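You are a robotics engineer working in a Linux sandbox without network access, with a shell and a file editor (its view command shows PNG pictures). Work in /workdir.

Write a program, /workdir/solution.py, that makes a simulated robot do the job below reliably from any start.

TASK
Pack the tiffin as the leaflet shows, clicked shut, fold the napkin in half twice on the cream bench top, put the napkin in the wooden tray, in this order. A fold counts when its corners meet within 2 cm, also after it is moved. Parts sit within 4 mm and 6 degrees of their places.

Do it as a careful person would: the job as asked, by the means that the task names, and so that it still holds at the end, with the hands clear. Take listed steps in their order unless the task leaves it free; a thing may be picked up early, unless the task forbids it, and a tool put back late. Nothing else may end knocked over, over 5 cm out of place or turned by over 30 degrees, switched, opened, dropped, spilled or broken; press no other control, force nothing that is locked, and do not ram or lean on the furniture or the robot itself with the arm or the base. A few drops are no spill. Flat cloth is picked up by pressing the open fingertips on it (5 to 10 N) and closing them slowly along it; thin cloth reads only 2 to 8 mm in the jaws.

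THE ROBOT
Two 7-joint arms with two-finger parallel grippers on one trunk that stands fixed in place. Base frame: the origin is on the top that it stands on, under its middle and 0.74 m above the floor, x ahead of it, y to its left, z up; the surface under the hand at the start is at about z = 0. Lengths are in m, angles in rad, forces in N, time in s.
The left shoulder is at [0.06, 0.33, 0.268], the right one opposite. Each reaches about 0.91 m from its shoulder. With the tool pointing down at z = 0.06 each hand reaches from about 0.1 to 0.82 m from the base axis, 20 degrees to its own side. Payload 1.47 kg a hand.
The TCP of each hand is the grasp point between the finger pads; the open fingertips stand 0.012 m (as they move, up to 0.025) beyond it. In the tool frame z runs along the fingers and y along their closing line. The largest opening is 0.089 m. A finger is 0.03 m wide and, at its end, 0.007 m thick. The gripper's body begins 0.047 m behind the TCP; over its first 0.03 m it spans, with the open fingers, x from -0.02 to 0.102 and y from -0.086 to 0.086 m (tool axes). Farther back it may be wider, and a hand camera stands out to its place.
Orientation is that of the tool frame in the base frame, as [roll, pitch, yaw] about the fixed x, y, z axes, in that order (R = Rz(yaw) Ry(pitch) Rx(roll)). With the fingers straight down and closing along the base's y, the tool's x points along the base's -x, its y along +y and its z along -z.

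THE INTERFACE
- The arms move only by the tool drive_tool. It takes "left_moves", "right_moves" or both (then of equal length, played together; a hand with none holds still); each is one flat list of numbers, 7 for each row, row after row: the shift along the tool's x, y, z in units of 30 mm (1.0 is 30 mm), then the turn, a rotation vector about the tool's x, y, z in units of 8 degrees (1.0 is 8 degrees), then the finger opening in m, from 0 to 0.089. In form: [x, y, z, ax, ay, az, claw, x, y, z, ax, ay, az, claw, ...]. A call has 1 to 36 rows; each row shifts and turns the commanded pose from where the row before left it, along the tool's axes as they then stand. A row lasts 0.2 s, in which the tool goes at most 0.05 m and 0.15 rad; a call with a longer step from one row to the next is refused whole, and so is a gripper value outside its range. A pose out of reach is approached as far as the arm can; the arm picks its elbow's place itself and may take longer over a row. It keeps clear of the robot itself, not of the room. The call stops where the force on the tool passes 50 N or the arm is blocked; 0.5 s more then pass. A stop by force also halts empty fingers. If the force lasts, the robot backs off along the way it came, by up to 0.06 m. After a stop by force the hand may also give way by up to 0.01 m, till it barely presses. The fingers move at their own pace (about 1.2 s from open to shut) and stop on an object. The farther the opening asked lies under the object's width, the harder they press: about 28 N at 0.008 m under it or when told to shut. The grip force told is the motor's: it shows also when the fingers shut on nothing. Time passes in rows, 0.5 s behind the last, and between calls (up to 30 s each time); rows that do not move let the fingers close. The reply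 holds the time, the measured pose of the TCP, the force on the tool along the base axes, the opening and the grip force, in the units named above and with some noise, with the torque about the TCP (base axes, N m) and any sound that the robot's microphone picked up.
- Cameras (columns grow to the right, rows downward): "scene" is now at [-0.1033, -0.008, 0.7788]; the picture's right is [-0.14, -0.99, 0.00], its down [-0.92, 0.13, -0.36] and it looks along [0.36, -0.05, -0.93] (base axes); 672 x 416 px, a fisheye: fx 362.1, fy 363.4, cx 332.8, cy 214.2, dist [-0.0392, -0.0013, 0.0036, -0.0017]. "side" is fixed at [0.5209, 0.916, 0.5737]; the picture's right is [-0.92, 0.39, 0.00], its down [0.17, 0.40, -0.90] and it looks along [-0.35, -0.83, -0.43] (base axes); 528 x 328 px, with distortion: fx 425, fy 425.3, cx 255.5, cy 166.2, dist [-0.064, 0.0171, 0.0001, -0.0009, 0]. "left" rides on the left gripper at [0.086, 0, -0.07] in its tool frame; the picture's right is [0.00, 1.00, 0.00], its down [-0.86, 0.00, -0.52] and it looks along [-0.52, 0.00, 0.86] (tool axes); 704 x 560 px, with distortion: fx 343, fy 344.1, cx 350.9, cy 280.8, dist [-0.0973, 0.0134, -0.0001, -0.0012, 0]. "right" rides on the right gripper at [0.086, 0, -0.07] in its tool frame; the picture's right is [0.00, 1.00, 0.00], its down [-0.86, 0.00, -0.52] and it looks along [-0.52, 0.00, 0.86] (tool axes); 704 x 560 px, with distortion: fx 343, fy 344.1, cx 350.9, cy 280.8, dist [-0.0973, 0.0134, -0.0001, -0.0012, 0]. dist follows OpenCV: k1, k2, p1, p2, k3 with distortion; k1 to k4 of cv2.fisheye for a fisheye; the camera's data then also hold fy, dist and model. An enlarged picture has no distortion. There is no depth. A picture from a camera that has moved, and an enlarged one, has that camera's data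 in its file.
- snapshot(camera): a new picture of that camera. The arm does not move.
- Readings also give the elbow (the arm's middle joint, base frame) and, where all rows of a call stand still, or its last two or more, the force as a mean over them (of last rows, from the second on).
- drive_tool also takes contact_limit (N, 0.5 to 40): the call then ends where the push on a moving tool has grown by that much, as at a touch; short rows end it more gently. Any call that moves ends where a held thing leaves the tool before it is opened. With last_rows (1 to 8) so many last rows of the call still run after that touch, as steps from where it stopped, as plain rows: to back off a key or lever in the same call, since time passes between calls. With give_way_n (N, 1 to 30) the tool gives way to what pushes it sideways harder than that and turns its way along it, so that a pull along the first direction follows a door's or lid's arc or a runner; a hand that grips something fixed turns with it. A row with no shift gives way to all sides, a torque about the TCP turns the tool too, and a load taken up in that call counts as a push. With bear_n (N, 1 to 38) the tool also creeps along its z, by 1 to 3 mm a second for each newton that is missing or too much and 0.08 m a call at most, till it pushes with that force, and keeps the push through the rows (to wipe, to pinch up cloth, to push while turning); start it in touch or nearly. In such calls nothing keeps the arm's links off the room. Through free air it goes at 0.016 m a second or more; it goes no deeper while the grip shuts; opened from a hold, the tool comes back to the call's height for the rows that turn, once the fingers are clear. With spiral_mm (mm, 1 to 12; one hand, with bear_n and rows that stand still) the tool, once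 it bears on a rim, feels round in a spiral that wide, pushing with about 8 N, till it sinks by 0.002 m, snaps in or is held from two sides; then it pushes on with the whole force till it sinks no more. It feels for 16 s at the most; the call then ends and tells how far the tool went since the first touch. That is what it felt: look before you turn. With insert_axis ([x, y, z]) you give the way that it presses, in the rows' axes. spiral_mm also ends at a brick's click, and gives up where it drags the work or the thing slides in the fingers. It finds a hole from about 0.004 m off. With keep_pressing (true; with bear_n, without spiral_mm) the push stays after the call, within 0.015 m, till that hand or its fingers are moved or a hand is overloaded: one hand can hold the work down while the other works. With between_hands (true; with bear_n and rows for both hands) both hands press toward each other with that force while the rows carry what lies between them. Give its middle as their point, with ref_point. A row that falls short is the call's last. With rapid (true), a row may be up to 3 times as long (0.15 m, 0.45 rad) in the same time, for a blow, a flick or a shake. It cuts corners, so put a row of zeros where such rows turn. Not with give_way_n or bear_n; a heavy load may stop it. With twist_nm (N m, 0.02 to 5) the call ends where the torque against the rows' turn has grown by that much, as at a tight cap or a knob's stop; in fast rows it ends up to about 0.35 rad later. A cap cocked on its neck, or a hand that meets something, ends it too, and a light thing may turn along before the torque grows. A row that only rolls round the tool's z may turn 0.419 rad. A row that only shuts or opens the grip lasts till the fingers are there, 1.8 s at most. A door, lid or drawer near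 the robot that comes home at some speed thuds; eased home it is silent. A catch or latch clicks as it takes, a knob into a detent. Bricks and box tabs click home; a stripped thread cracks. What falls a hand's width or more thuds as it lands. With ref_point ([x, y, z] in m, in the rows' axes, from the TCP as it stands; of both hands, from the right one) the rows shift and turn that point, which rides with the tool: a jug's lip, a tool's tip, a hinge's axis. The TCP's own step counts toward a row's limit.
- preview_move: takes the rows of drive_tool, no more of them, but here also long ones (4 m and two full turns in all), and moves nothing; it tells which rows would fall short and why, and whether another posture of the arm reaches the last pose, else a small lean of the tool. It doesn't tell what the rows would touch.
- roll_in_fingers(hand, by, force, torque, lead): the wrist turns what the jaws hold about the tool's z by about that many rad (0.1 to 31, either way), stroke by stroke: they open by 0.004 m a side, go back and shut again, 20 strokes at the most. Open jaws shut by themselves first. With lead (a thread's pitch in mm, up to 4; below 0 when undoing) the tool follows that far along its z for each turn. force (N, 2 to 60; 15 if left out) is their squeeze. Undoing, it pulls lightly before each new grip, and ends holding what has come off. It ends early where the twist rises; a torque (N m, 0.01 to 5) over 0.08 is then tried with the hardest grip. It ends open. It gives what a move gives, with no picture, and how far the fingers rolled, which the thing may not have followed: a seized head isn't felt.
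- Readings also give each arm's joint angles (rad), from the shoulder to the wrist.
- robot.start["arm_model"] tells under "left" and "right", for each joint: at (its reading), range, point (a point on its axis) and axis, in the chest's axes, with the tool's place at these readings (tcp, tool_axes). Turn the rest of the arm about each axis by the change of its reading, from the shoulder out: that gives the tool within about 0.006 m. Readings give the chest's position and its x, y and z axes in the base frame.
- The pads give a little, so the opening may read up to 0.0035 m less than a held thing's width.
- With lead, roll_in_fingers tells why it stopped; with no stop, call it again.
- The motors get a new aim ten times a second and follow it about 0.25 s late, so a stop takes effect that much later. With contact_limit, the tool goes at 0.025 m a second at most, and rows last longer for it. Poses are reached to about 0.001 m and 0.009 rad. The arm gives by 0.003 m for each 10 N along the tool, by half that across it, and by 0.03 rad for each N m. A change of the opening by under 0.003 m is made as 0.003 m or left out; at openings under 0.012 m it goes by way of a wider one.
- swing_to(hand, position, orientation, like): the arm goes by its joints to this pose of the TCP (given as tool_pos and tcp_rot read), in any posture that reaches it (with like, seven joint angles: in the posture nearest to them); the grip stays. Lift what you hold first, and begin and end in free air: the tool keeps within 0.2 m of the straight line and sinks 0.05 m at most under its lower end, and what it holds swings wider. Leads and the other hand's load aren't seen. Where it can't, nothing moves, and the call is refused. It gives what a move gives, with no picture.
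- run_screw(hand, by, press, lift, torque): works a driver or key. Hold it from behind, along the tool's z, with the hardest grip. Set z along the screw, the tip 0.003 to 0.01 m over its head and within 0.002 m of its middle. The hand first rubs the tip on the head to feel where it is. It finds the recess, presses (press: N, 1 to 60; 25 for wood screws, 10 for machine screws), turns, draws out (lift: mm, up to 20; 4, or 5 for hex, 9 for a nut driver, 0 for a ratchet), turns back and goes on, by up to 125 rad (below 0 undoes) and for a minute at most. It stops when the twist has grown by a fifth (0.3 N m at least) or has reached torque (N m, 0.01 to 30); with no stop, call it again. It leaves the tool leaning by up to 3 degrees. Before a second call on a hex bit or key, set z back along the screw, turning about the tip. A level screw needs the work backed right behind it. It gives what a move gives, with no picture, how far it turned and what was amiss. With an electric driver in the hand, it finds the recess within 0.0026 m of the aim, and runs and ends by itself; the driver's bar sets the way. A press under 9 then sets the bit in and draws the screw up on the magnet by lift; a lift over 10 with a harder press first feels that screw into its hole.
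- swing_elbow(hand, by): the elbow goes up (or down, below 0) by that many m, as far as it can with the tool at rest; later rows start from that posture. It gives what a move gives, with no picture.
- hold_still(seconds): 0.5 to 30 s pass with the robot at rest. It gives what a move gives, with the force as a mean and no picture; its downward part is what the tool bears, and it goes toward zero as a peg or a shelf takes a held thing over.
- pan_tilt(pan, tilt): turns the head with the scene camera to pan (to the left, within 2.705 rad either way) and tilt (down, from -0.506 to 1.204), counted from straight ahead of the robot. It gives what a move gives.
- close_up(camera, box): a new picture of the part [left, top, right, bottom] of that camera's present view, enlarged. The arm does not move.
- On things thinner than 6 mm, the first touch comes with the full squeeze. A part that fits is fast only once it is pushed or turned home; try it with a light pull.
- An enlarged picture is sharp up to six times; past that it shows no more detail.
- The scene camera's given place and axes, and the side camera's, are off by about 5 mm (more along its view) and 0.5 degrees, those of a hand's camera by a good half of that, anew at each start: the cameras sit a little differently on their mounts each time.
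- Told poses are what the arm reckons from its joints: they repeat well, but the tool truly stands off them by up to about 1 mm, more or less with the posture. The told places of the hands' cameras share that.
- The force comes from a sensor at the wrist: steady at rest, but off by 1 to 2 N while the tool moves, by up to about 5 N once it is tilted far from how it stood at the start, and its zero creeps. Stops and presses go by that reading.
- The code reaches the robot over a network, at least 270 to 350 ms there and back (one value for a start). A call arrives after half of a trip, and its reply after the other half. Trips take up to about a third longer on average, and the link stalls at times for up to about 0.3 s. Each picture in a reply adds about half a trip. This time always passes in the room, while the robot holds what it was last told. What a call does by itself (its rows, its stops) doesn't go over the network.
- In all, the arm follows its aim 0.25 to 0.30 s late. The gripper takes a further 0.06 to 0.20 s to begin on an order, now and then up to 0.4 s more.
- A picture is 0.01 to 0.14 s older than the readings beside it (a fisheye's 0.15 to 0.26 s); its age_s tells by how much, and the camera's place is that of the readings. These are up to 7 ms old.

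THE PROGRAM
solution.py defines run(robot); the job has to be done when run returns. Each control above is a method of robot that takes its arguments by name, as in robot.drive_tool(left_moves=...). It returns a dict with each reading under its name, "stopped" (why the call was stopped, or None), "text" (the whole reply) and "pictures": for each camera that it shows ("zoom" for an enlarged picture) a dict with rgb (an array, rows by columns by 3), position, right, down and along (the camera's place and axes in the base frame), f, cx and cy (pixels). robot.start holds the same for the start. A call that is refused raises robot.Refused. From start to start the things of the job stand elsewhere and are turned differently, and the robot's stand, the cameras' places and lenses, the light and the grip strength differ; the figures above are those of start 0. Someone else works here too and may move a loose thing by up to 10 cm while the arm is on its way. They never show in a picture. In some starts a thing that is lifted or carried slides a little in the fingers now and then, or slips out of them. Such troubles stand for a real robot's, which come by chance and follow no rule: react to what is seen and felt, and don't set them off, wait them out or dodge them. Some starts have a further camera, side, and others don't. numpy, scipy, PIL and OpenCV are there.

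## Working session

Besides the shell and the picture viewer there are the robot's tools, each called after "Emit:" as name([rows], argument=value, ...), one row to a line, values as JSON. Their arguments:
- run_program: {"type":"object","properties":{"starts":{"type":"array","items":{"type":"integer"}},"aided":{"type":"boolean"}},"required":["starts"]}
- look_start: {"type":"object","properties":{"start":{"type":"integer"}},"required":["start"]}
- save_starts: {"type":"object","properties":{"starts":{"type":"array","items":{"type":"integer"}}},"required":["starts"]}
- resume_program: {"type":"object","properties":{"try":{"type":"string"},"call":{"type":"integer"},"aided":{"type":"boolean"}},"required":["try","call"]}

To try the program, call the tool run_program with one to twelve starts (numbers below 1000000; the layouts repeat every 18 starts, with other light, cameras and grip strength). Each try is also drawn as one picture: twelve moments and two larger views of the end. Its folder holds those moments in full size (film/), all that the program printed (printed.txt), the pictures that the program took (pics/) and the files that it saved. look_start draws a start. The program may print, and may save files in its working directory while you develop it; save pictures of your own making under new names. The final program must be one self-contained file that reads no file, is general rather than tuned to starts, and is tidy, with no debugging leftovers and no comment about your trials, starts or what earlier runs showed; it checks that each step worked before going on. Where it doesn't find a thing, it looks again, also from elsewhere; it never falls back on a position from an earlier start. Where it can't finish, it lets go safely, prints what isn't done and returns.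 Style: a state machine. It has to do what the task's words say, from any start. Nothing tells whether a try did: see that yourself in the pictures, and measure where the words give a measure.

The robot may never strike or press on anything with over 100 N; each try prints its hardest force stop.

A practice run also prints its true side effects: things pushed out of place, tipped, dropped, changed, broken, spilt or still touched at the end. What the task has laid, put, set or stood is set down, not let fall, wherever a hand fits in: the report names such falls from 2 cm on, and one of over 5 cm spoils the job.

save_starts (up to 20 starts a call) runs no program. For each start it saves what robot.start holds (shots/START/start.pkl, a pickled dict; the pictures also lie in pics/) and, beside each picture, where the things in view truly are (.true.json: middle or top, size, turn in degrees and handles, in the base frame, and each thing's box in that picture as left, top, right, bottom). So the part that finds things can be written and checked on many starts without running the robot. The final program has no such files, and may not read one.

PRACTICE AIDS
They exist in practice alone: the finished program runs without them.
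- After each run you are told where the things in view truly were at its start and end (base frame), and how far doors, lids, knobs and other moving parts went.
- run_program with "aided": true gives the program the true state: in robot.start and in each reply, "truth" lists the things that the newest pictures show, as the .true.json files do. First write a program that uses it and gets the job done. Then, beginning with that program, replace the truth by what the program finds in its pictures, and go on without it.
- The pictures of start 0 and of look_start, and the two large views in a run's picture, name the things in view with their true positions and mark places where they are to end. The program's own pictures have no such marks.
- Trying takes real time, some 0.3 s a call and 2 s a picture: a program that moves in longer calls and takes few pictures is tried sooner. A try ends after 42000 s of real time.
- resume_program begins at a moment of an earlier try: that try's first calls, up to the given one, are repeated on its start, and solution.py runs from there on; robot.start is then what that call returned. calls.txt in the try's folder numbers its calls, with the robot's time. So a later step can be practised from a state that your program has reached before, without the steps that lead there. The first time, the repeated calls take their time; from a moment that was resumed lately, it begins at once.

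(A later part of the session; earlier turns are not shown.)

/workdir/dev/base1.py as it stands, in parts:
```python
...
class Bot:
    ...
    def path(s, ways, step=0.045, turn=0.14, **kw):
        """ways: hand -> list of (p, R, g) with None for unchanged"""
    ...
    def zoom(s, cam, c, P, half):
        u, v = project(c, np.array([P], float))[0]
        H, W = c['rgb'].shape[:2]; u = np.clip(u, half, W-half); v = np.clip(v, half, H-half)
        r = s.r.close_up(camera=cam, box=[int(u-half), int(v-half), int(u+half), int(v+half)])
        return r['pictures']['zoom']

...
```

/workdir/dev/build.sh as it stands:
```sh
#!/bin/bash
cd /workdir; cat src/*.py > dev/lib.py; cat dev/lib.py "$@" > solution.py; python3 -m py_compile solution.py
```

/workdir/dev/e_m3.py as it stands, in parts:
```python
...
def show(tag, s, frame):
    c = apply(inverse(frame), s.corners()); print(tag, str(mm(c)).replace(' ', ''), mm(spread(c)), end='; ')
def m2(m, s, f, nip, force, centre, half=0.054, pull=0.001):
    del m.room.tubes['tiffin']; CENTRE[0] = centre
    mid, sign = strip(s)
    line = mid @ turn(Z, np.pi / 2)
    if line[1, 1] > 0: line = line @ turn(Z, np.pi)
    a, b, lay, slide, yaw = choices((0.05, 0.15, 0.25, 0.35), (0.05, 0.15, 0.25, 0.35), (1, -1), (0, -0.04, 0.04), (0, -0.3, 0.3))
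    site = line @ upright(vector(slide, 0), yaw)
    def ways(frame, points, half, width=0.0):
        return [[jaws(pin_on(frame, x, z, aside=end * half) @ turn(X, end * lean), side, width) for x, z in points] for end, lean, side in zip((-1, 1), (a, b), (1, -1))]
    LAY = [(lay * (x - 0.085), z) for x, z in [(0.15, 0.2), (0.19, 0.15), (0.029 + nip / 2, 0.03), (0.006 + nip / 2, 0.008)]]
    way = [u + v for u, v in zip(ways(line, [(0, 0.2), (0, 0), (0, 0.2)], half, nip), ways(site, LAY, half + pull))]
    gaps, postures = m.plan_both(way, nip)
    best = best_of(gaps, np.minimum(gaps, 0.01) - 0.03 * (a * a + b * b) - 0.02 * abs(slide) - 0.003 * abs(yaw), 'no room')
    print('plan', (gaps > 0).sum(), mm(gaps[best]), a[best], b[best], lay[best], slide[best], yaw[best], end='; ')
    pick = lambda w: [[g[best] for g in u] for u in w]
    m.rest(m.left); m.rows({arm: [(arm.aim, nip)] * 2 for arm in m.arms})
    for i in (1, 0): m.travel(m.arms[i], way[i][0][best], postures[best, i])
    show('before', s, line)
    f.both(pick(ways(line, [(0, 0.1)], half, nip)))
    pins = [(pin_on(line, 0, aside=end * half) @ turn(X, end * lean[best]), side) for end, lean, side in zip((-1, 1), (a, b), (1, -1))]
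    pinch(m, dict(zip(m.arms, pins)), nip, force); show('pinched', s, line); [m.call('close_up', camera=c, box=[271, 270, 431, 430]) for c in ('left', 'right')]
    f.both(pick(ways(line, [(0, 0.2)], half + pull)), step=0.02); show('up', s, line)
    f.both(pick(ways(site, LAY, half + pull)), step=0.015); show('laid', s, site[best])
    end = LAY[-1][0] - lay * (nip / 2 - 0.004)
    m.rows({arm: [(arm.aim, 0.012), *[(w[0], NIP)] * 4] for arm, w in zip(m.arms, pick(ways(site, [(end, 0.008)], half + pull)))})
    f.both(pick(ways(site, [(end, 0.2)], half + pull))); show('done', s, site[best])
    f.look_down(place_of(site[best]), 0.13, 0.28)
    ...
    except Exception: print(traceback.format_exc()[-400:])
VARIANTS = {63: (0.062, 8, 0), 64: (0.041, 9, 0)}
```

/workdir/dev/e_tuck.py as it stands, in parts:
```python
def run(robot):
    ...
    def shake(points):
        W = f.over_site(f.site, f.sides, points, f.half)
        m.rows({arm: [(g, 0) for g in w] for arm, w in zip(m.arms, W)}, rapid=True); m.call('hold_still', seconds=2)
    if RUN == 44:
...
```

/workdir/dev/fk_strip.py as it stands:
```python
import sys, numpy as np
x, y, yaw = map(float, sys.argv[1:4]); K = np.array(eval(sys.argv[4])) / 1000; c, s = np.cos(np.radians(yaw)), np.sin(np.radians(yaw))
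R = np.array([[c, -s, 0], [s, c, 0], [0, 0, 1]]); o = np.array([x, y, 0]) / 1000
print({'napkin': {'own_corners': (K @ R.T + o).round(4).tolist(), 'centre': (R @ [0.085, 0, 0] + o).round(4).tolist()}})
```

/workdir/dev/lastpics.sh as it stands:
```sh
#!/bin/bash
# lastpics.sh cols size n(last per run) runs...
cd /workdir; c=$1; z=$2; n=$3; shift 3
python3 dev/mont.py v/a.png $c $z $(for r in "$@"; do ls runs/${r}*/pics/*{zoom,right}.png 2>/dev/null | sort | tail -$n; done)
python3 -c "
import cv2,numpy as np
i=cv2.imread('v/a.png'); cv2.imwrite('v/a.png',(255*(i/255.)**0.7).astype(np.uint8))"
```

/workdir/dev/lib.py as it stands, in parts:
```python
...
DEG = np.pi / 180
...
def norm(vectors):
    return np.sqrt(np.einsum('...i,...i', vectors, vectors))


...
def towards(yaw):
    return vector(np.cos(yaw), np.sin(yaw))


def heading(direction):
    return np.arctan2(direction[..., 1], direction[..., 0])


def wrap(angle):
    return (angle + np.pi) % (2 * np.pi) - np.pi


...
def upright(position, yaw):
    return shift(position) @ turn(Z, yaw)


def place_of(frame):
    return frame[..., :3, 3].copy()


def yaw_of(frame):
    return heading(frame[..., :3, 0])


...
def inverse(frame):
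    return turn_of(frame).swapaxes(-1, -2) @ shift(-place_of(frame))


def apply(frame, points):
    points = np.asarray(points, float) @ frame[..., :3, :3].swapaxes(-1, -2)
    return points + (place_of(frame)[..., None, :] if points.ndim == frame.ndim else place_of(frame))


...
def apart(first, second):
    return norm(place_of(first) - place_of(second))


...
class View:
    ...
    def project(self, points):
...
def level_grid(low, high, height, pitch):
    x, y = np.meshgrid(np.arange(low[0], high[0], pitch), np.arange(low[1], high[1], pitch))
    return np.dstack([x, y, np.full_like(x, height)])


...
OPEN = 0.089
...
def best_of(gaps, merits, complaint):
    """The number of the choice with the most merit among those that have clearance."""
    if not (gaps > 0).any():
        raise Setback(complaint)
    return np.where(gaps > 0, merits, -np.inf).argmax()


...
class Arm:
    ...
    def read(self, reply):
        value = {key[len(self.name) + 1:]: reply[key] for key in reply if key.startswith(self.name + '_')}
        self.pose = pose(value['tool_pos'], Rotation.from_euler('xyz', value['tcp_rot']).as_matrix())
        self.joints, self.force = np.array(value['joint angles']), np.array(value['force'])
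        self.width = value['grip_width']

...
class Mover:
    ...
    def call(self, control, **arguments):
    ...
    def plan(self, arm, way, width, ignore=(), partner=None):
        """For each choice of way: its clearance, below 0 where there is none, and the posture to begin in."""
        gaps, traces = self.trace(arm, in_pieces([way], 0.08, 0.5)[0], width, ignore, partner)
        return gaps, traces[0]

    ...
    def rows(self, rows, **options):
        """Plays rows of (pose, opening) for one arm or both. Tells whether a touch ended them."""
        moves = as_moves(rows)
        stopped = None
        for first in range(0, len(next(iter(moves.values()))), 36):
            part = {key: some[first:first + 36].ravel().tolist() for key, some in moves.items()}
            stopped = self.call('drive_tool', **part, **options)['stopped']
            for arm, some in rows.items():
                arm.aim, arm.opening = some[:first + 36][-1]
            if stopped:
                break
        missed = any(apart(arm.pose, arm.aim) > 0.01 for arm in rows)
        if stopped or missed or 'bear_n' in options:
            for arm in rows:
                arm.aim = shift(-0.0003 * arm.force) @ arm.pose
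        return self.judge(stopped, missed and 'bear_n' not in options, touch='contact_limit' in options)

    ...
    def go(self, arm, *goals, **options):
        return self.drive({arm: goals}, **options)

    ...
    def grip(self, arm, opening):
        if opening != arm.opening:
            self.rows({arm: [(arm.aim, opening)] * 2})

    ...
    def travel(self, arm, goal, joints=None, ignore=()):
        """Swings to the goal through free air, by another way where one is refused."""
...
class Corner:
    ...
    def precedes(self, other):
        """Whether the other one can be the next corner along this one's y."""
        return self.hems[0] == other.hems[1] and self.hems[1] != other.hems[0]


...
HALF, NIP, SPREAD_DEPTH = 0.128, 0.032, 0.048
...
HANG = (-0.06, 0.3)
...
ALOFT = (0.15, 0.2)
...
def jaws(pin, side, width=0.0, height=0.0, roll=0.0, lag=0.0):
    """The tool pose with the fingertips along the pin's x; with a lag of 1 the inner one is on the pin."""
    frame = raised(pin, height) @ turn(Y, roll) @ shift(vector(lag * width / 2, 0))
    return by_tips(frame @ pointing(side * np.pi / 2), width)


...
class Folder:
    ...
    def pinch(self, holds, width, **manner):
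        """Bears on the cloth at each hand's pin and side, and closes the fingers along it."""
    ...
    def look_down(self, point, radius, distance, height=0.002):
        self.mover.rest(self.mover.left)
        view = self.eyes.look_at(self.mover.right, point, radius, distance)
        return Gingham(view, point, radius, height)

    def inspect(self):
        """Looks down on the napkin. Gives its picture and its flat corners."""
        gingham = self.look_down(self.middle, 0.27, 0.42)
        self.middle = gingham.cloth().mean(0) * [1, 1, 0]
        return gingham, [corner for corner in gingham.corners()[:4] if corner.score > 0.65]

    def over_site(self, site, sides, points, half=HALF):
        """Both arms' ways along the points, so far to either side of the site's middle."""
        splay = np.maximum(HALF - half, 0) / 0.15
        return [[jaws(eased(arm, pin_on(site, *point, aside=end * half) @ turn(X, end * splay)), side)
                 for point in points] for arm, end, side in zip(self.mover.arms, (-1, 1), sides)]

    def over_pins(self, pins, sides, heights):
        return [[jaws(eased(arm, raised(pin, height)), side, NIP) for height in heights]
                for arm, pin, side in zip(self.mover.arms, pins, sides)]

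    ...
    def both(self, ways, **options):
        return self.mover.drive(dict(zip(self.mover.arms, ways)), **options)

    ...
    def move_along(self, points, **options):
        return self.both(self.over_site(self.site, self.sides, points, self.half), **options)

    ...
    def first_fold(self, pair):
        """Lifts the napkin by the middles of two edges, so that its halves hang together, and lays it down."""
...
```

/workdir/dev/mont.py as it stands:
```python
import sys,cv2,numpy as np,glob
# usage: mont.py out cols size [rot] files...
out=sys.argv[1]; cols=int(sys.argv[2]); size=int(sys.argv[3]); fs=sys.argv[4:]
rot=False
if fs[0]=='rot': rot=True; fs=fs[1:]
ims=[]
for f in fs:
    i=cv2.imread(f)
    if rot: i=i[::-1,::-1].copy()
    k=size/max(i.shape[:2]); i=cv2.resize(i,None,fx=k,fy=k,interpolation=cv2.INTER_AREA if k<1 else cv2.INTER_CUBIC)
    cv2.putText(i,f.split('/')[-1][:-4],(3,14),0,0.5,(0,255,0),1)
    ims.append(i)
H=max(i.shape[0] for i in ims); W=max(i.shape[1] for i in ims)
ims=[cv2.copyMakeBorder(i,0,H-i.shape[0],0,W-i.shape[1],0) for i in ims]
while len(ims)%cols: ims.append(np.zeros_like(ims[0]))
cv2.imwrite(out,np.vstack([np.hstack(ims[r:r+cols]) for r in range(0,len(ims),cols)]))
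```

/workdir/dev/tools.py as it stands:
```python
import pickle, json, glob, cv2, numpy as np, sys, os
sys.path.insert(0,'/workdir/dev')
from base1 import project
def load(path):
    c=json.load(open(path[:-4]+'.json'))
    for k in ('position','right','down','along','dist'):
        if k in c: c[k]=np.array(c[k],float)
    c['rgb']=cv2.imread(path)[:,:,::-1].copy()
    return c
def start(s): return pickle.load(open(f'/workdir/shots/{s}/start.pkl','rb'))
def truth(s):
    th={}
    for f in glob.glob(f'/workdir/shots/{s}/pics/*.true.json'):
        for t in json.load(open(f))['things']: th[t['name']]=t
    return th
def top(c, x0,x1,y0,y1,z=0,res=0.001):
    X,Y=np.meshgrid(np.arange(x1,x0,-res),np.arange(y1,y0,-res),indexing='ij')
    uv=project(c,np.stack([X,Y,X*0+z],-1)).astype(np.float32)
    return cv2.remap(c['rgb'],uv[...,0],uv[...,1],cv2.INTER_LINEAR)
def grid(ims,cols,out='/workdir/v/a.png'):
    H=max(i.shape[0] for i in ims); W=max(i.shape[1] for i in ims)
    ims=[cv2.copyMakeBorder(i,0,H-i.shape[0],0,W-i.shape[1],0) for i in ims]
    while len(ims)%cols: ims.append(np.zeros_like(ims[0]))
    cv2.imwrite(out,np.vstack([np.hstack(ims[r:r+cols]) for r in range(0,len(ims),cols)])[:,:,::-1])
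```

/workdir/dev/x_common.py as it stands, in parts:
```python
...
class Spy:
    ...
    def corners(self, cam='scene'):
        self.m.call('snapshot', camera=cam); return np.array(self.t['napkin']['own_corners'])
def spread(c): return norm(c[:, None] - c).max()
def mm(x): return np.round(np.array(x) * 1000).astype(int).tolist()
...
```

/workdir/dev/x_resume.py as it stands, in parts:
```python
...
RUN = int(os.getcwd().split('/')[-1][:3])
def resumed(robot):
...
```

```bash
cd /workdir && ls runs/063*/pics | grep png | tr '\n' ' '; ls runs/063*/film | tr '\n' ' '; python3 - <<'E'
import sys; sys.path.insert(0,'dev')
from tools import *
z=sorted(glob.glob('runs/063*/pics/*zoom.png')); sc=sorted(glob.glob('runs/063*/pics/*scene.png'))
ims=[cv2.resize(load(f)['rgb'],(400,400)) for f in z[-3:]]
ims+=[cv2.resize(load(f)['rgb'][60:220,330:490],(400,400),interpolation=cv2.INTER_CUBIC) for f in sc[-5:-2]]
grid(ims,3)
E
```

```text
057_scene.png 058_scene.png 064_scene.png 073_scene.png 074_zoom.png 075_zoom.png 077_scene.png 079_scene.png 082_scene.png 086_zoom.png 00_139s.png 01_139s.png 02_140s.png 03_148s.png 04_151s.png 05_159s.png 06_172s.png 07_174s.png 08_179s.png 09_185s.png 10_191s.png 11_198s.png 
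```

View /workdir/v/a.png

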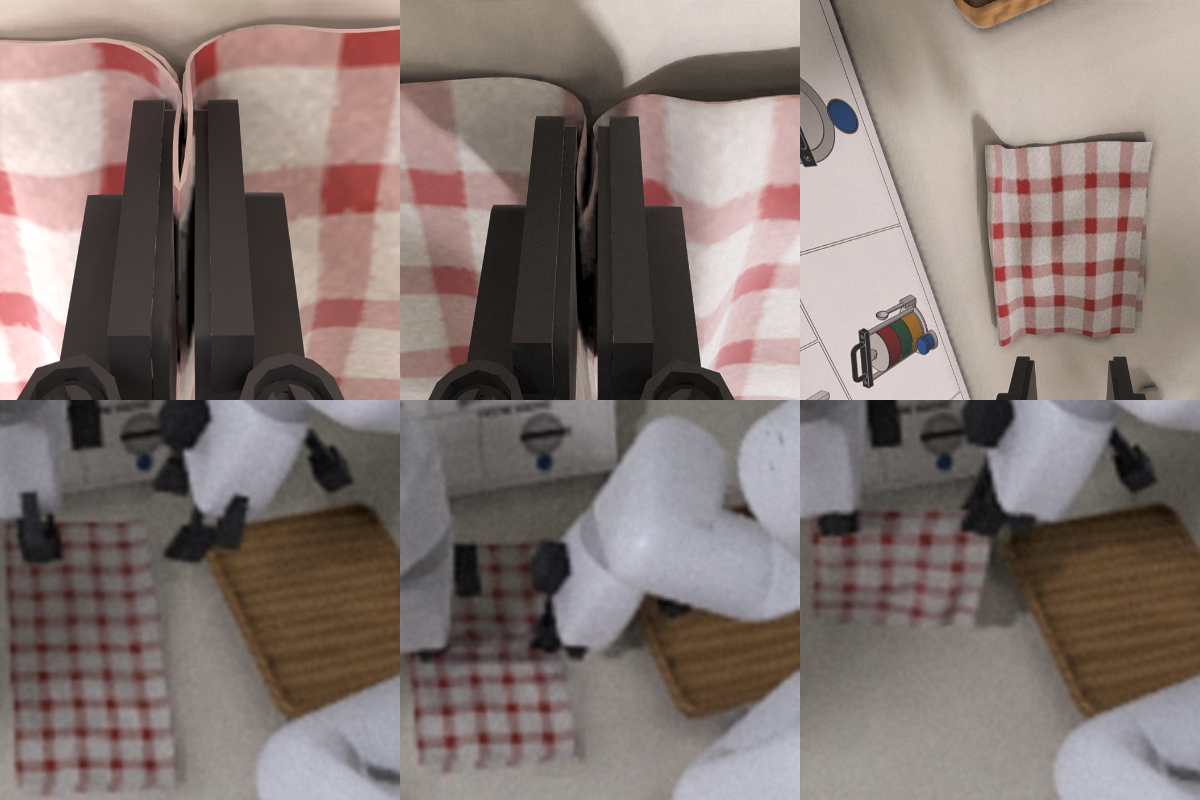

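```bash
cd /workdir
python3 - <<'E'
s=open('dev/e_m3.py').read()
a=s.index("    LAY = "); b=s.index("    way = [u + v")
s=s[:a]+"    LAY = [(lay * (x - 0.085), z) for x, z in [(0.21, 0.17), (0.21, 0.145), (0.16, 0.132), (0.11, 0.112), (0.075, 0.08), (0.05, 0.04), (0.006 + nip / 2, 0.008)]]\n"+s[b:]
s=s.replace("VARIANTS = {63: (0.062, 8, 0), 64: (0.041, 9, 0)}","VARIANTS = {64: (0.062, 8, 0), 65: (0.062, 8, 0)}")
s=s.replace("; [m.call('close_up', camera=c, box=[271, 270, 431, 430]) for c in ('left', 'right')]","")
s=s.replace("show('up', s, line)","show('up', s, line); m.call('close_up', camera='left', box=[231, 220, 471, 460])")
s=s.replace("; show('pinched', s, line)","").replace("    show('before', s, line)\n","")
open('dev/e_m3.py','w').write(s)
E
dev/build.sh dev/x_common.py dev/x_resume.py dev/e_m3.py
python3 dev/fake.py 19 64 "$(python3 dev/fk_strip.py 335 -99 -100 '[[9,150,3],[11,-152,1],[17,-160,1],[12,144,2]]')" | sed 's/\[\[[^ ]*\]\]//g'
python3 dev/fake.py 1 65 "$(python3 dev/fk_strip.py 335 -84 -100 '[[151,159,1],[162,-145,1],[164,-151,1],[159,154,1]]')" | sed 's/\[\[[^ ]*\]\]//g'
```

```text
plan 38 12 0.15 0.25 -1 -0.04 0.0; [(-0.0, 0), (-0.0, 0)] [(-0.0, 0), (-0.0, 0)] [0.002, 0.002] up  310; laid  310; [fake: IK miss] right [fake: IK miss] right [fake: IK miss] right [fake: IK miss] right [fake: IK miss] right [fake: IK miss] right done  310; 
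[fake: 24 calls, 60 s robot, 1 s cpu]
plan 44 12 0.15 0.25 -1 -0.04 0.0; [(-0.0, 0), (-0.0, 0)] [(-0.0, 0), (-0.0, 0)] [0.002, 0.002] up  310; laid  310; [fake: IK miss] right [fake: IK miss] right [fake: IK miss] right [fake: IK miss] right [fake: IK miss] right [fake: IK miss] right done  310; 
[fake: 24 calls, 60 s robot, 1 s cpu]
```

Emit:
resume_program(try="runs/047_start19", call=39, aided=true)

```text
start 19: the program ran to its end; ended at 206 s after 25 calls; force stops 0; side effects: none; picture: runs/064_start19/film.png
truly, at the start (base frame, m): tiffin carrier middle [0.271, 0.029, 0.077], turned -91.0 degrees; yellow tin middle [0.462, 0.327, 0.029], turned -92.0 degrees; green tin middle [0.457, 0.207, 0.029], turned -92.0 degrees; red tin middle [0.345, 0.332, 0.029], turned -92.0 degrees; pickle pot middle [0.256, 0.372, 0.022], turned -92.0 degrees; steel cover middle [0.336, 0.185, 0.022], turned 90.0 degrees; tiffin spoon middle [0.205, 0.372, 0.066], turned -92.0 degrees; salt pot middle [0.254, 0.308, 0.027], turned -92.0 degrees; pickle lid middle [0.251, 0.246, 0.016], turned 88.0 degrees; carrying handle middle [0.156, 0.197, 0.014], turned 128.0 degrees; salt lid middle [0.249, 0.178, 0.016], turned 88.0 degrees; napkin middle [0.356, -0.179, 0.014], its own corners [[0.338, -0.231, 0.001], [0.256, -0.178, 0.03], [0.315, -0.033, 0.001], [0.506, -0.215, 0.003]], 41% lying open; cream bench top top [0.332, -0.075, 0.0], turned 90.0 degrees; napkin tray top [0.317, -0.454, 0.005], turned -84.0 degrees; leaflet middle [0.603, -0.175, 0.133], turned -87.0 degrees; yellow chopping board middle [0.344, 0.272, 0.023], turned -92.0 degrees
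truly, at the end (base frame, m): tiffin carrier middle [0.27, 0.029, 0.077], turned -92.0 degrees; yellow tin middle [0.462, 0.327, 0.029], turned -92.0 degrees; green tin middle [0.457, 0.207, 0.029], turned -92.0 degrees; red tin middle [0.345, 0.332, 0.029], turned -92.0 degrees; pickle pot middle [0.256, 0.372, 0.022], turned -92.0 degrees; steel cover middle [0.336, 0.185, 0.022], turned 90.0 degrees; tiffin spoon middle [0.205, 0.372, 0.066], turned -92.0 degrees; salt pot middle [0.254, 0.308, 0.027], turned -92.0 degrees; pickle lid middle [0.251, 0.246, 0.016], turned 88.0 degrees; carrying handle middle [0.156, 0.197, 0.014], turned 128.0 degrees; salt lid middle [0.249, 0.178, 0.016], turned 88.0 degrees; napkin middle [0.345, -0.183, 0.003], its own corners [[0.429, -0.119, 0.005], [0.413, -0.117, 0.003], [0.433, -0.13, 0.001], [0.428, -0.122, 0.004]], 26% lying open; cream bench top top [0.332, -0.075, 0.0], turned 90.0 degrees; napkin tray top [0.317, -0.454, 0.005], turned -84.0 degrees; leaflet middle [0.603, -0.175, 0.133], turned -87.0 degrees; wooden tray middle [0.317, -0.454, 0.011], turned -84.0 degrees
plan 38 12 0.15 0.25 -1 -0.04 0.0; [(8.8, -12), (12.0, 4)] [(7.9, -5), (6.3, 6)] [0.0096, 0.004] up [[-26,-72,73],[8,-74,71],[6,-60,57],[-2,-70,68]] 37; laid [[-71,-78,5],[-56,-78,3],[-77,-67,1],[-70,-74,3]] 24; done [[-61,-83,5],[-45,-82,3],[-67,-73,1],[-60,-80,4]] 24;
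```

Emit:
resume_program(try="runs/047_start1", call=43, aided=true)

```text
start 1: the program ran to its end; ended at 213 s after 23 calls; force stops 0; side effects: none; picture: runs/065_start1/film.png
truly, at the start (base frame, m): tiffin carrier middle [0.271, 0.029, 0.077], turned -91.0 degrees; yellow tin middle [0.462, 0.327, 0.029], turned -92.0 degrees; green tin middle [0.457, 0.207, 0.029], turned -92.0 degrees; red tin middle [0.345, 0.332, 0.029], turned -92.0 degrees; pickle pot middle [0.257, 0.372, 0.022], turned -92.0 degrees; steel cover middle [0.336, 0.185, 0.022], turned 90.0 degrees; tiffin spoon middle [0.206, 0.372, 0.066], turned -92.0 degrees; salt pot middle [0.254, 0.308, 0.027], turned -92.0 degrees; pickle lid middle [0.251, 0.245, 0.016], turned 88.0 degrees; carrying handle middle [0.156, 0.197, 0.014], turned 128.0 degrees; salt lid middle [0.249, 0.177, 0.016], turned 88.0 degrees; napkin middle [0.356, -0.18, 0.014], its own corners [[0.338, -0.231, 0.001], [0.256, -0.178, 0.03], [0.315, -0.033, 0.001], [0.505, -0.216, 0.003]], 41% lying open; cream bench top top [0.332, -0.075, 0.0], turned 90.0 degrees; napkin tray top [0.317, -0.454, 0.005], turned -84.0 degrees; leaflet middle [0.603, -0.175, 0.133], turned -87.0 degrees; yellow chopping board middle [0.345, 0.272, 0.023], turned -92.0 degrees
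truly, at the end (base frame, m): tiffin carrier middle [0.271, 0.029, 0.077], turned -92.0 degrees; yellow tin middle [0.462, 0.327, 0.029], turned -92.0 degrees; green tin middle [0.457, 0.207, 0.029], turned -92.0 degrees; red tin middle [0.345, 0.332, 0.029], turned -92.0 degrees; pickle pot middle [0.257, 0.372, 0.022], turned -92.0 degrees; steel cover middle [0.336, 0.185, 0.022], turned 90.0 degrees; tiffin spoon middle [0.206, 0.372, 0.066], turned -92.0 degrees; salt pot middle [0.254, 0.308, 0.027], turned -92.0 degrees; pickle lid middle [0.251, 0.245, 0.016], turned 88.0 degrees; carrying handle middle [0.156, 0.197, 0.014], turned 128.0 degrees; salt lid middle [0.249, 0.177, 0.016], turned 88.0 degrees; napkin middle [0.355, -0.174, 0.004], its own corners [[0.433, -0.248, 0.001], [0.419, -0.249, 0.001], [0.403, -0.259, 0.001], [0.412, -0.261, 0.001]], 27% lying open; cream bench top top [0.332, -0.075, 0.0], turned 90.0 degrees; napkin tray top [0.317, -0.454, 0.005], turned -84.0 degrees; leaflet middle [0.603, -0.175, 0.133], turned -87.0 degrees; wooden tray middle [0.317, -0.454, 0.011], turned -84.0 degrees
plan 44 12 0.15 0.25 -1 -0.04 0.0; [(8.1, -4), (7.7, 1)] [(8.9, -2), (5.1, 3)] [0.0032, 0.0032] up [[5,54,57],[7,64,67],[22,68,71],[-28,67,81]] 50; laid [[-86,61,1],[-72,64,1],[-58,78,1],[-69,76,1]] 32; done [[-81,64,1],[-68,67,1],[-53,79,1],[-62,80,1]] 32;
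```

```bash
cd /workdir && dev/lastpics.sh 4 320 2 064 065
```

```text
(no output)
```

View /workdir/v/a.png

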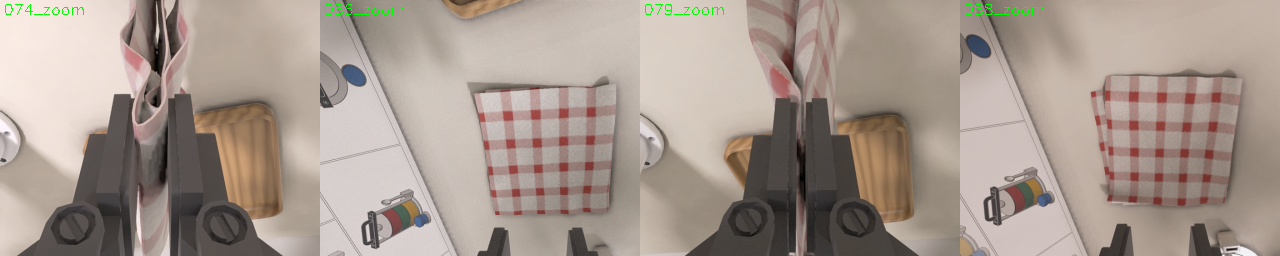

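```bash
cd /workdir
tail -2 runs/064*/calls.txt; tail -2 runs/065*/calls.txt
cat > dev/e_sq.py <<'E'
def show(tag, s, frame):
    c = apply(inverse(frame), s.corners()); print(tag, str(mm(c)).replace(' ', ''), mm(spread(c)), end='; '); return c
def square(m, s, f, u, v, over, order):
    del m.room.tubes['tiffin']
    K = s.corners(); u = towards(u * DEG); v = np.cross(Z, u) * v
    F = upright(K.mean(0) * [1, 1, 0], heading(u)); show('before', s, F)
    for a, b in ((u, v), (v, u), (u, v))[:order]:
        K = s.corners(); far, near = (K @ a).max() + 0.008, (K @ a).min() - over
        pin = lambda d: upright(a * (d + 0.007) + b * ((K @ b).min() - 0.014), heading(a))
        sides = np.array([1, -1])
        way = [jaws(pin(d), sides, 0, z) for d, z in ((far, 0.08), (far, 0.003), (near, 0.003), (near + 0.004, 0.08))]
        gaps, postures = m.plan(m.right, way, 0); best = best_of(gaps, np.minimum(gaps, 0.01) - 0.002 * abs(wrap(yaw_of(way[0]) - yaw_of(m.right.pose))), 'no room')
        arm = m.right; m.grip(arm, 0); m.travel(arm, way[0][best], postures[best]); m.go(arm, way[1][best], step=0.02)
        n = int((far - near) / 0.003) + 1
        m.rows({arm: [(arm.aim, 0)] * 5 + [(jaws(pin(d), sides[best], 0, 0.003), 0) for d in np.linspace(far, near, n + 1)[1:]]}, bear_n=2.5)
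        m.call('close_up', camera='right', box=[231, 220, 471, 460])
        m.go(arm, jaws(pin(near + 0.004), sides[best], 0, 0.002), way[3][best], step=0.02); show('pushed', s, F)
    m.grip(m.right, OPEN); f.look_down(apply(F, (-0.07, 0, 0)) - 0.07 * v, 0.13, 0.28)
def run(robot):
    try:
        m, s, e, f = resumed(robot); square(m, s, f, *VARIANTS[RUN])
    except Exception: print(traceback.format_exc()[-400:])
VARIANTS = {66: (-10, -1, 0.006, 2), 67: (-10, 1, 0.006, 2)}
E
dev/build.sh dev/x_common.py dev/x_resume.py dev/e_sq.py
python3 dev/fake.py 1 66 "{'napkin':{'own_corners':[[0.433, -0.248, 0.001], [0.419, -0.249, 0.001], [0.403, -0.259, 0.001], [0.412, -0.261, 0.001]]}}" | sed 's/\[\[[^ ]*\]\]//g'
python3 dev/fake.py 19 67 "{'napkin':{'own_corners':[[0.429, -0.119, 0.005], [0.413, -0.117, 0.003], [0.433, -0.13, 0.001], [0.428, -0.122, 0.004]]}}" | sed 's/\[\[[^ ]*\]\]//g'
```

```text
63 205.2 s swing_to
64 205.6 s close_up
65 212.5 s swing_to
66 212.9 s close_up
before  32; pushed  32; pushed  32; 
[fake: 21 calls, 23 s robot, 0 s cpu]
before  24; pushed  24; pushed  24; 
[fake: 21 calls, 23 s robot, 0 s cpu]
```

Emit:
resume_program(try="runs/065_start1", call=66, aided=true)

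```text
start 1: the program ran to its end; ended at 245 s after 20 calls; force stops 0; side effects: none; picture: runs/066_start1/film.png
truly, at the start (base frame, m): tiffin carrier middle [0.271, 0.029, 0.077], turned -91.0 degrees; yellow tin middle [0.462, 0.327, 0.029], turned -92.0 degrees; green tin middle [0.457, 0.207, 0.029], turned -92.0 degrees; red tin middle [0.345, 0.332, 0.029], turned -92.0 degrees; pickle pot middle [0.257, 0.372, 0.022], turned -92.0 degrees; steel cover middle [0.336, 0.185, 0.022], turned 90.0 degrees; tiffin spoon middle [0.206, 0.372, 0.066], turned -92.0 degrees; salt pot middle [0.254, 0.308, 0.027], turned -92.0 degrees; pickle lid middle [0.251, 0.245, 0.016], turned 88.0 degrees; carrying handle middle [0.156, 0.197, 0.014], turned 128.0 degrees; salt lid middle [0.249, 0.177, 0.016], turned 88.0 degrees; napkin middle [0.356, -0.18, 0.014], its own corners [[0.338, -0.231, 0.001], [0.256, -0.178, 0.03], [0.315, -0.033, 0.001], [0.505, -0.216, 0.003]], 41% lying open; cream bench top top [0.332, -0.075, 0.0], turned 90.0 degrees; napkin tray top [0.317, -0.454, 0.005], turned -84.0 degrees; leaflet middle [0.603, -0.175, 0.133], turned -87.0 degrees; yellow chopping board middle [0.345, 0.272, 0.023], turned -92.0 degrees
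truly, at the end (base frame, m): tiffin carrier middle [0.271, 0.029, 0.077], turned -92.0 degrees; yellow tin middle [0.462, 0.327, 0.029], turned -92.0 degrees; green tin middle [0.457, 0.207, 0.029], turned -92.0 degrees; red tin middle [0.345, 0.332, 0.029], turned -92.0 degrees; pickle pot middle [0.257, 0.372, 0.022], turned -92.0 degrees; steel cover middle [0.336, 0.185, 0.022], turned 90.0 degrees; tiffin spoon middle [0.206, 0.372, 0.066], turned -92.0 degrees; salt pot middle [0.254, 0.308, 0.027], turned -92.0 degrees; pickle lid middle [0.251, 0.245, 0.016], turned 88.0 degrees; carrying handle middle [0.156, 0.197, 0.014], turned 128.0 degrees; salt lid middle [0.249, 0.177, 0.016], turned 88.0 degrees; napkin middle [0.34, -0.159, 0.004], its own corners [[0.412, -0.237, 0.001], [0.4, -0.238, 0.002], [0.384, -0.242, 0.001], [0.39, -0.25, 0.001]], 27% lying open; cream bench top top [0.332, -0.075, 0.0], turned 90.0 degrees; napkin tray top [0.317, -0.454, 0.005], turned -84.0 degrees; leaflet middle [0.603, -0.175, 0.133], turned -87.0 degrees; wooden tray middle [0.317, -0.454, 0.011], turned -84.0 degrees
before [[15,9,1],[1,6,1],[-13,-7,1],[-4,-7,1]] 32; pushed [[-10,5,1],[-21,4,2],[-35,-8,1],[-27,-10,1]] 28; pushed [[-8,16,1],[-19,13,2],[-34,6,1],[-27,0,1]] 28;
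```

Emit:
resume_program(try="runs/064_start19", call=64, aided=true)

```text
start 19: the program ran to its end; ended at 239 s after 20 calls; force stops 0; side effects: none; picture: runs/067_start19/film.png
truly, at the start (base frame, m): tiffin carrier middle [0.271, 0.029, 0.077], turned -91.0 degrees; yellow tin middle [0.462, 0.327, 0.029], turned -92.0 degrees; green tin middle [0.457, 0.207, 0.029], turned -92.0 degrees; red tin middle [0.345, 0.332, 0.029], turned -92.0 degrees; pickle pot middle [0.256, 0.372, 0.022], turned -92.0 degrees; steel cover middle [0.336, 0.185, 0.022], turned 90.0 degrees; tiffin spoon middle [0.205, 0.372, 0.066], turned -92.0 degrees; salt pot middle [0.254, 0.308, 0.027], turned -92.0 degrees; pickle lid middle [0.251, 0.246, 0.016], turned 88.0 degrees; carrying handle middle [0.156, 0.197, 0.014], turned 128.0 degrees; salt lid middle [0.249, 0.178, 0.016], turned 88.0 degrees; napkin middle [0.356, -0.179, 0.014], its own corners [[0.338, -0.231, 0.001], [0.256, -0.178, 0.03], [0.315, -0.033, 0.001], [0.506, -0.215, 0.003]], 41% lying open; cream bench top top [0.332, -0.075, 0.0], turned 90.0 degrees; napkin tray top [0.317, -0.454, 0.005], turned -84.0 degrees; leaflet middle [0.603, -0.175, 0.133], turned -87.0 degrees; yellow chopping board middle [0.344, 0.272, 0.023], turned -92.0 degrees
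truly, at the end (base frame, m): tiffin carrier middle [0.27, 0.029, 0.077], turned -92.0 degrees; yellow tin middle [0.462, 0.327, 0.029], turned -92.0 degrees; green tin middle [0.457, 0.207, 0.029], turned -92.0 degrees; red tin middle [0.345, 0.332, 0.029], turned -92.0 degrees; pickle pot middle [0.256, 0.372, 0.022], turned -92.0 degrees; steel cover middle [0.336, 0.185, 0.022], turned 90.0 degrees; tiffin spoon middle [0.205, 0.372, 0.066], turned -92.0 degrees; salt pot middle [0.254, 0.308, 0.027], turned -92.0 degrees; pickle lid middle [0.251, 0.246, 0.016], turned 88.0 degrees; carrying handle middle [0.156, 0.197, 0.014], turned 128.0 degrees; salt lid middle [0.249, 0.178, 0.016], turned 88.0 degrees; napkin middle [0.333, -0.192, 0.003], its own corners [[0.416, -0.129, 0.004], [0.402, -0.128, 0.003], [0.421, -0.142, 0.001], [0.415, -0.131, 0.003]], 26% lying open; cream bench top top [0.332, -0.075, 0.0], turned 90.0 degrees; napkin tray top [0.317, -0.454, 0.005], turned -84.0 degrees; leaflet middle [0.603, -0.175, 0.133], turned -87.0 degrees; wooden tray middle [0.317, -0.454, 0.011], turned -84.0 degrees
before [[3,4,5],[-13,3,3],[9,-7,1],[2,0,4]] 24; pushed [[-9,7,5],[-22,5,3],[-1,-6,1],[-9,4,3]] 24; pushed [[-8,-9,4],[-22,-10,3],[-1,-21,1],[-9,-11,3]] 24;
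```

```bash
cd /workdir && dev/lastpics.sh 3 320 3 066 067
```

```text
(no output)
```

View /workdir/v/a.png

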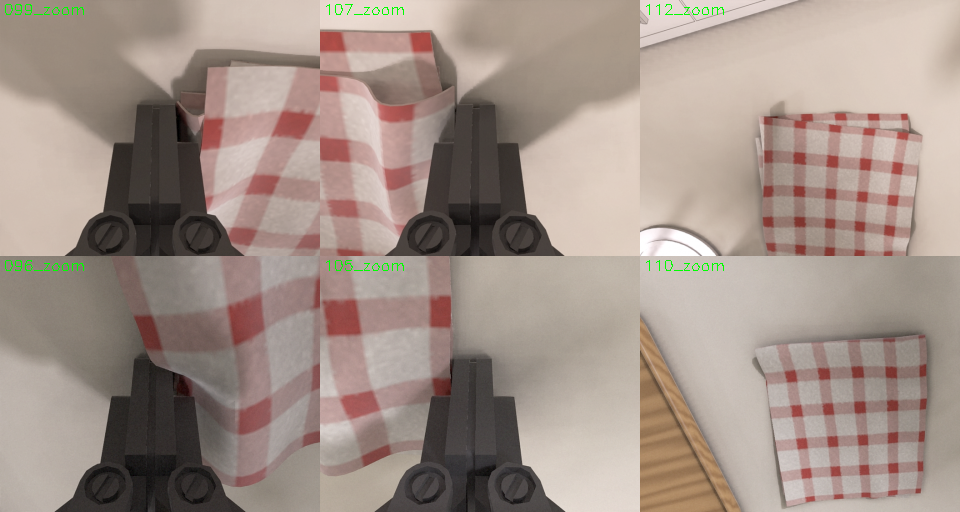

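```bash
cd /workdir
python3 - <<'E'
import sys; sys.path.insert(0,'dev')
from tools import *
from lib import upright, apply, DEG, level_grid
ims=[]
for run,site in (('047_start19',(0.335,-0.099,-100)),('047_start23',(0.275,0.086,-90)),('047_start1',(0.335,-0.084,-100))):
    f=sorted(glob.glob(f'runs/{run}/pics/*zoom.png'))[-1]; c=load(f)
    F=upright((site[0],site[1],0),site[2]*DEG)
    g=level_grid((-0.015,-0.175),(0.18,0.175),0.002,0.0005).transpose(1,0,2)
    P=apply(F,g.reshape(-1,3)).reshape(g.shape); uv=project(c,P).astype(np.float32)
    im=cv2.remap(c['rgb'],uv[...,0],uv[...,1],cv2.INTER_CUBIC)
    for y in (-0.15,0,0.15): im[::6,int((y+0.175)/0.0005)]=(0,0,255)
    for x in (0.01,0.16): im[int((x+0.015)/0.0005),::6]=(0,0,255)
    ims.append(im)
grid(ims,2)
E
```

```text
(no output)
```

View /workdir/v/a.png

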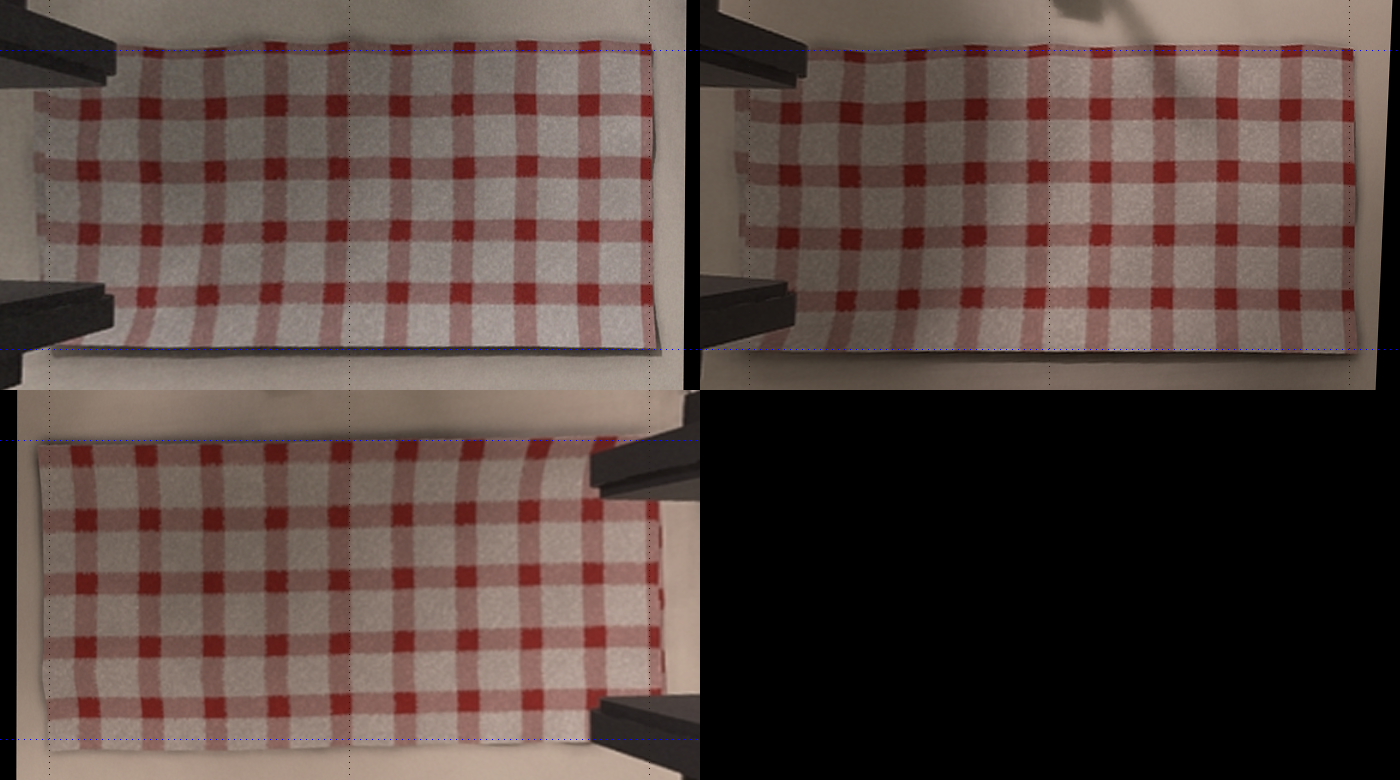

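```bash
cd /workdir && tr '\n' ' ' < runs/047_start19/calls.txt | sed 's/drive_tool/d/g; s/swing_to/sw/g; s/ s / /g'; cat > dev/e_shear.py <<'E'
def show(tag, s, frame):
    c = apply(inverse(frame), s.corners()); print(tag, str(mm(c)).replace(' ', ''), end='; '); return c
def run(robot):
    global FOLD
    try:
        FOLD = [(0.17 - x, z) for x, z in FOLD]
        m, s, e, f = resumed(robot); f.note = lambda *a: None
        del m.room.tubes['tiffin']
        f.middle = np.array(s.t['napkin']['centre']) * [1, 1, 0]
        g, cs = f.inspect()
        pair = [(a, b) for a, b in product(cs, repeat=2) if a.precedes(b) and abs(apart(a.pose, b.pose) - 0.29) < 0.025 and abs(wrap(heading(place_of(b.pose) - place_of(a.pose)))) < 1.5][0]
        def trail(pins, points):
            show('flat', s, f.site)
            f.pinch(dict(zip(m.arms, zip(pins, f.sides))), NIP); f.both(f.over_pins(pins, f.sides, [0.2]), step=0.03)
            print(round(apart(*pins) / 2, 4), end=' ')
            for f.half in (0.122, 0.127, 0.130, 0.132, 0.127):
                f.move_along([ALOFT], step=0.02); m.call('hold_still', seconds=1.5); show(f'{f.half} F{round(float(norm(m.left.force - m.right.force)) / 2, 1)}', s, f.site)
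            arc = [(0.17 - x, z) for x, z in [(0.2, 0.18), (0.2, 0.158), (0.15, 0.145), (0.1, 0.122), (0.06, 0.085), (0.035, 0.04), (0.022, 0.008)]]
            f.move_along(arc[:4], step=0.015); show('mid', s, f.site); f.move_along(arc[4:], step=0.015); show('laid', s, f.site)
            ways = f.over_site(f.site, f.sides, [(0.16, 0.008)], f.half)
            m.rows({arm: [(arm.aim, 0.012), *[(way[0], NIP)] * 4] for arm, way in zip(m.arms, ways)})
            f.move_along([(0.16, 0.1), ALOFT, HANG]); show('done', s, f.site)
        f.trail = trail; f.sheet = None; f.first_fold(pair)
    except Exception: print(traceback.format_exc()[-400:])
E
dev/build.sh dev/x_common.py dev/x_resume.py dev/e_shear.py
```

```text
1 4.1 sw 2 6.4 sw 3 6.7 close_up 4 22.8 d 5 27.7 sw 6 30.8 sw 7 34.0 d 8 36.5 d 9 52.0 d 10 53.4 d 11 55.7 d 12 58.5 d 13 66.5 d 14 68.9 d 15 75.2 d 16 77.4 d 17 80.9 d 18 84.2 sw 19 86.2 sw 20 86.5 close_up 21 91.3 d 22 93.1 sw 23 96.1 sw 24 99.0 d 25 99.3 close_up 26 100.0 close_up 27 102.7 d 28 112.2 d 29 113.7 d 30 116.1 d 31 117.1 d 32 120.3 d 33 126.9 d 34 129.2 d 35 133.1 d 36 136.3 sw 37 138.5 sw 38 138.8 close_up 39 139.4 snapshot 
```

Emit:
resume_program(try="runs/047_start19", call=17, aided=true)

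```text
start 19: the program ran to its end; ended at 172 s after 39 calls; force stops 0; side effects: none; picture: runs/068_start19/film.png
truly, at the start (base frame, m): tiffin carrier middle [0.271, 0.029, 0.077], turned -91.0 degrees; yellow tin middle [0.462, 0.327, 0.029], turned -92.0 degrees; green tin middle [0.457, 0.207, 0.029], turned -92.0 degrees; red tin middle [0.345, 0.332, 0.029], turned -92.0 degrees; pickle pot middle [0.256, 0.372, 0.022], turned -92.0 degrees; steel cover middle [0.336, 0.185, 0.022], turned 90.0 degrees; tiffin spoon middle [0.205, 0.372, 0.066], turned -92.0 degrees; salt pot middle [0.254, 0.308, 0.027], turned -92.0 degrees; pickle lid middle [0.251, 0.246, 0.016], turned 88.0 degrees; carrying handle middle [0.156, 0.197, 0.014], turned 128.0 degrees; salt lid middle [0.249, 0.178, 0.016], turned 88.0 degrees; napkin middle [0.356, -0.179, 0.014], its own corners [[0.338, -0.231, 0.001], [0.256, -0.178, 0.03], [0.315, -0.033, 0.001], [0.506, -0.215, 0.003]], 41% lying open; cream bench top top [0.332, -0.075, 0.0], turned 90.0 degrees; napkin tray top [0.317, -0.454, 0.005], turned -84.0 degrees; leaflet middle [0.603, -0.175, 0.133], turned -87.0 degrees; yellow chopping board middle [0.344, 0.272, 0.023], turned -92.0 degrees
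truly, at the end (base frame, m): tiffin carrier middle [0.271, 0.029, 0.077], turned -91.0 degrees; yellow tin middle [0.462, 0.327, 0.029], turned -92.0 degrees; green tin middle [0.457, 0.207, 0.029], turned -92.0 degrees; red tin middle [0.345, 0.332, 0.029], turned -92.0 degrees; pickle pot middle [0.256, 0.372, 0.022], turned -92.0 degrees; steel cover middle [0.336, 0.185, 0.022], turned 90.0 degrees; tiffin spoon middle [0.205, 0.372, 0.066], turned -92.0 degrees; salt pot middle [0.254, 0.308, 0.027], turned -92.0 degrees; pickle lid middle [0.251, 0.246, 0.016], turned 88.0 degrees; carrying handle middle [0.156, 0.197, 0.014], turned 128.0 degrees; salt lid middle [0.249, 0.178, 0.016], turned 88.0 degrees; napkin middle [0.316, -0.2, 0.003], its own corners [[0.481, -0.156, 0.003], [0.183, -0.102, 0.001], [0.173, -0.109, 0.001], [0.472, -0.157, 0.002]], 48% lying open; cream bench top top [0.332, -0.075, 0.0], turned 90.0 degrees; napkin tray top [0.317, -0.454, 0.005], turned -84.0 degrees; leaflet middle [0.603, -0.175, 0.133], turned -87.0 degrees; wooden tray middle [0.317, -0.454, 0.011], turned -84.0 degrees
flat [[1,148,2],[2,-148,1],[204,-161,2],[200,140,4]]; 0.1269 0.122 F0.4 [[126,141,61],[160,-144,57],[167,-156,60],[149,142,61]]; 0.127 F0.5 [[130,149,61],[155,-149,57],[164,-158,61],[155,144,60]]; 0.13 F1.4 [[136,149,60],[155,-148,57],[164,-157,60],[155,144,60]]; 0.132 F3.2 [[136,149,60],[156,-147,57],[164,-156,61],[155,144,60]]; 0.127 F0.3 [[133,148,60],[156,-149,57],[164,-158,60],[156,144,59]]; mid [[23,150,1],[19,-149,1],[32,-158,1],[31,146,1]]; laid [[33,155,4],[30,-150,1],[38,-158,1],[34,146,2]]; done [[31,154,3],[29,-149,1],[38,-158,1],[33,145,2]];
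```

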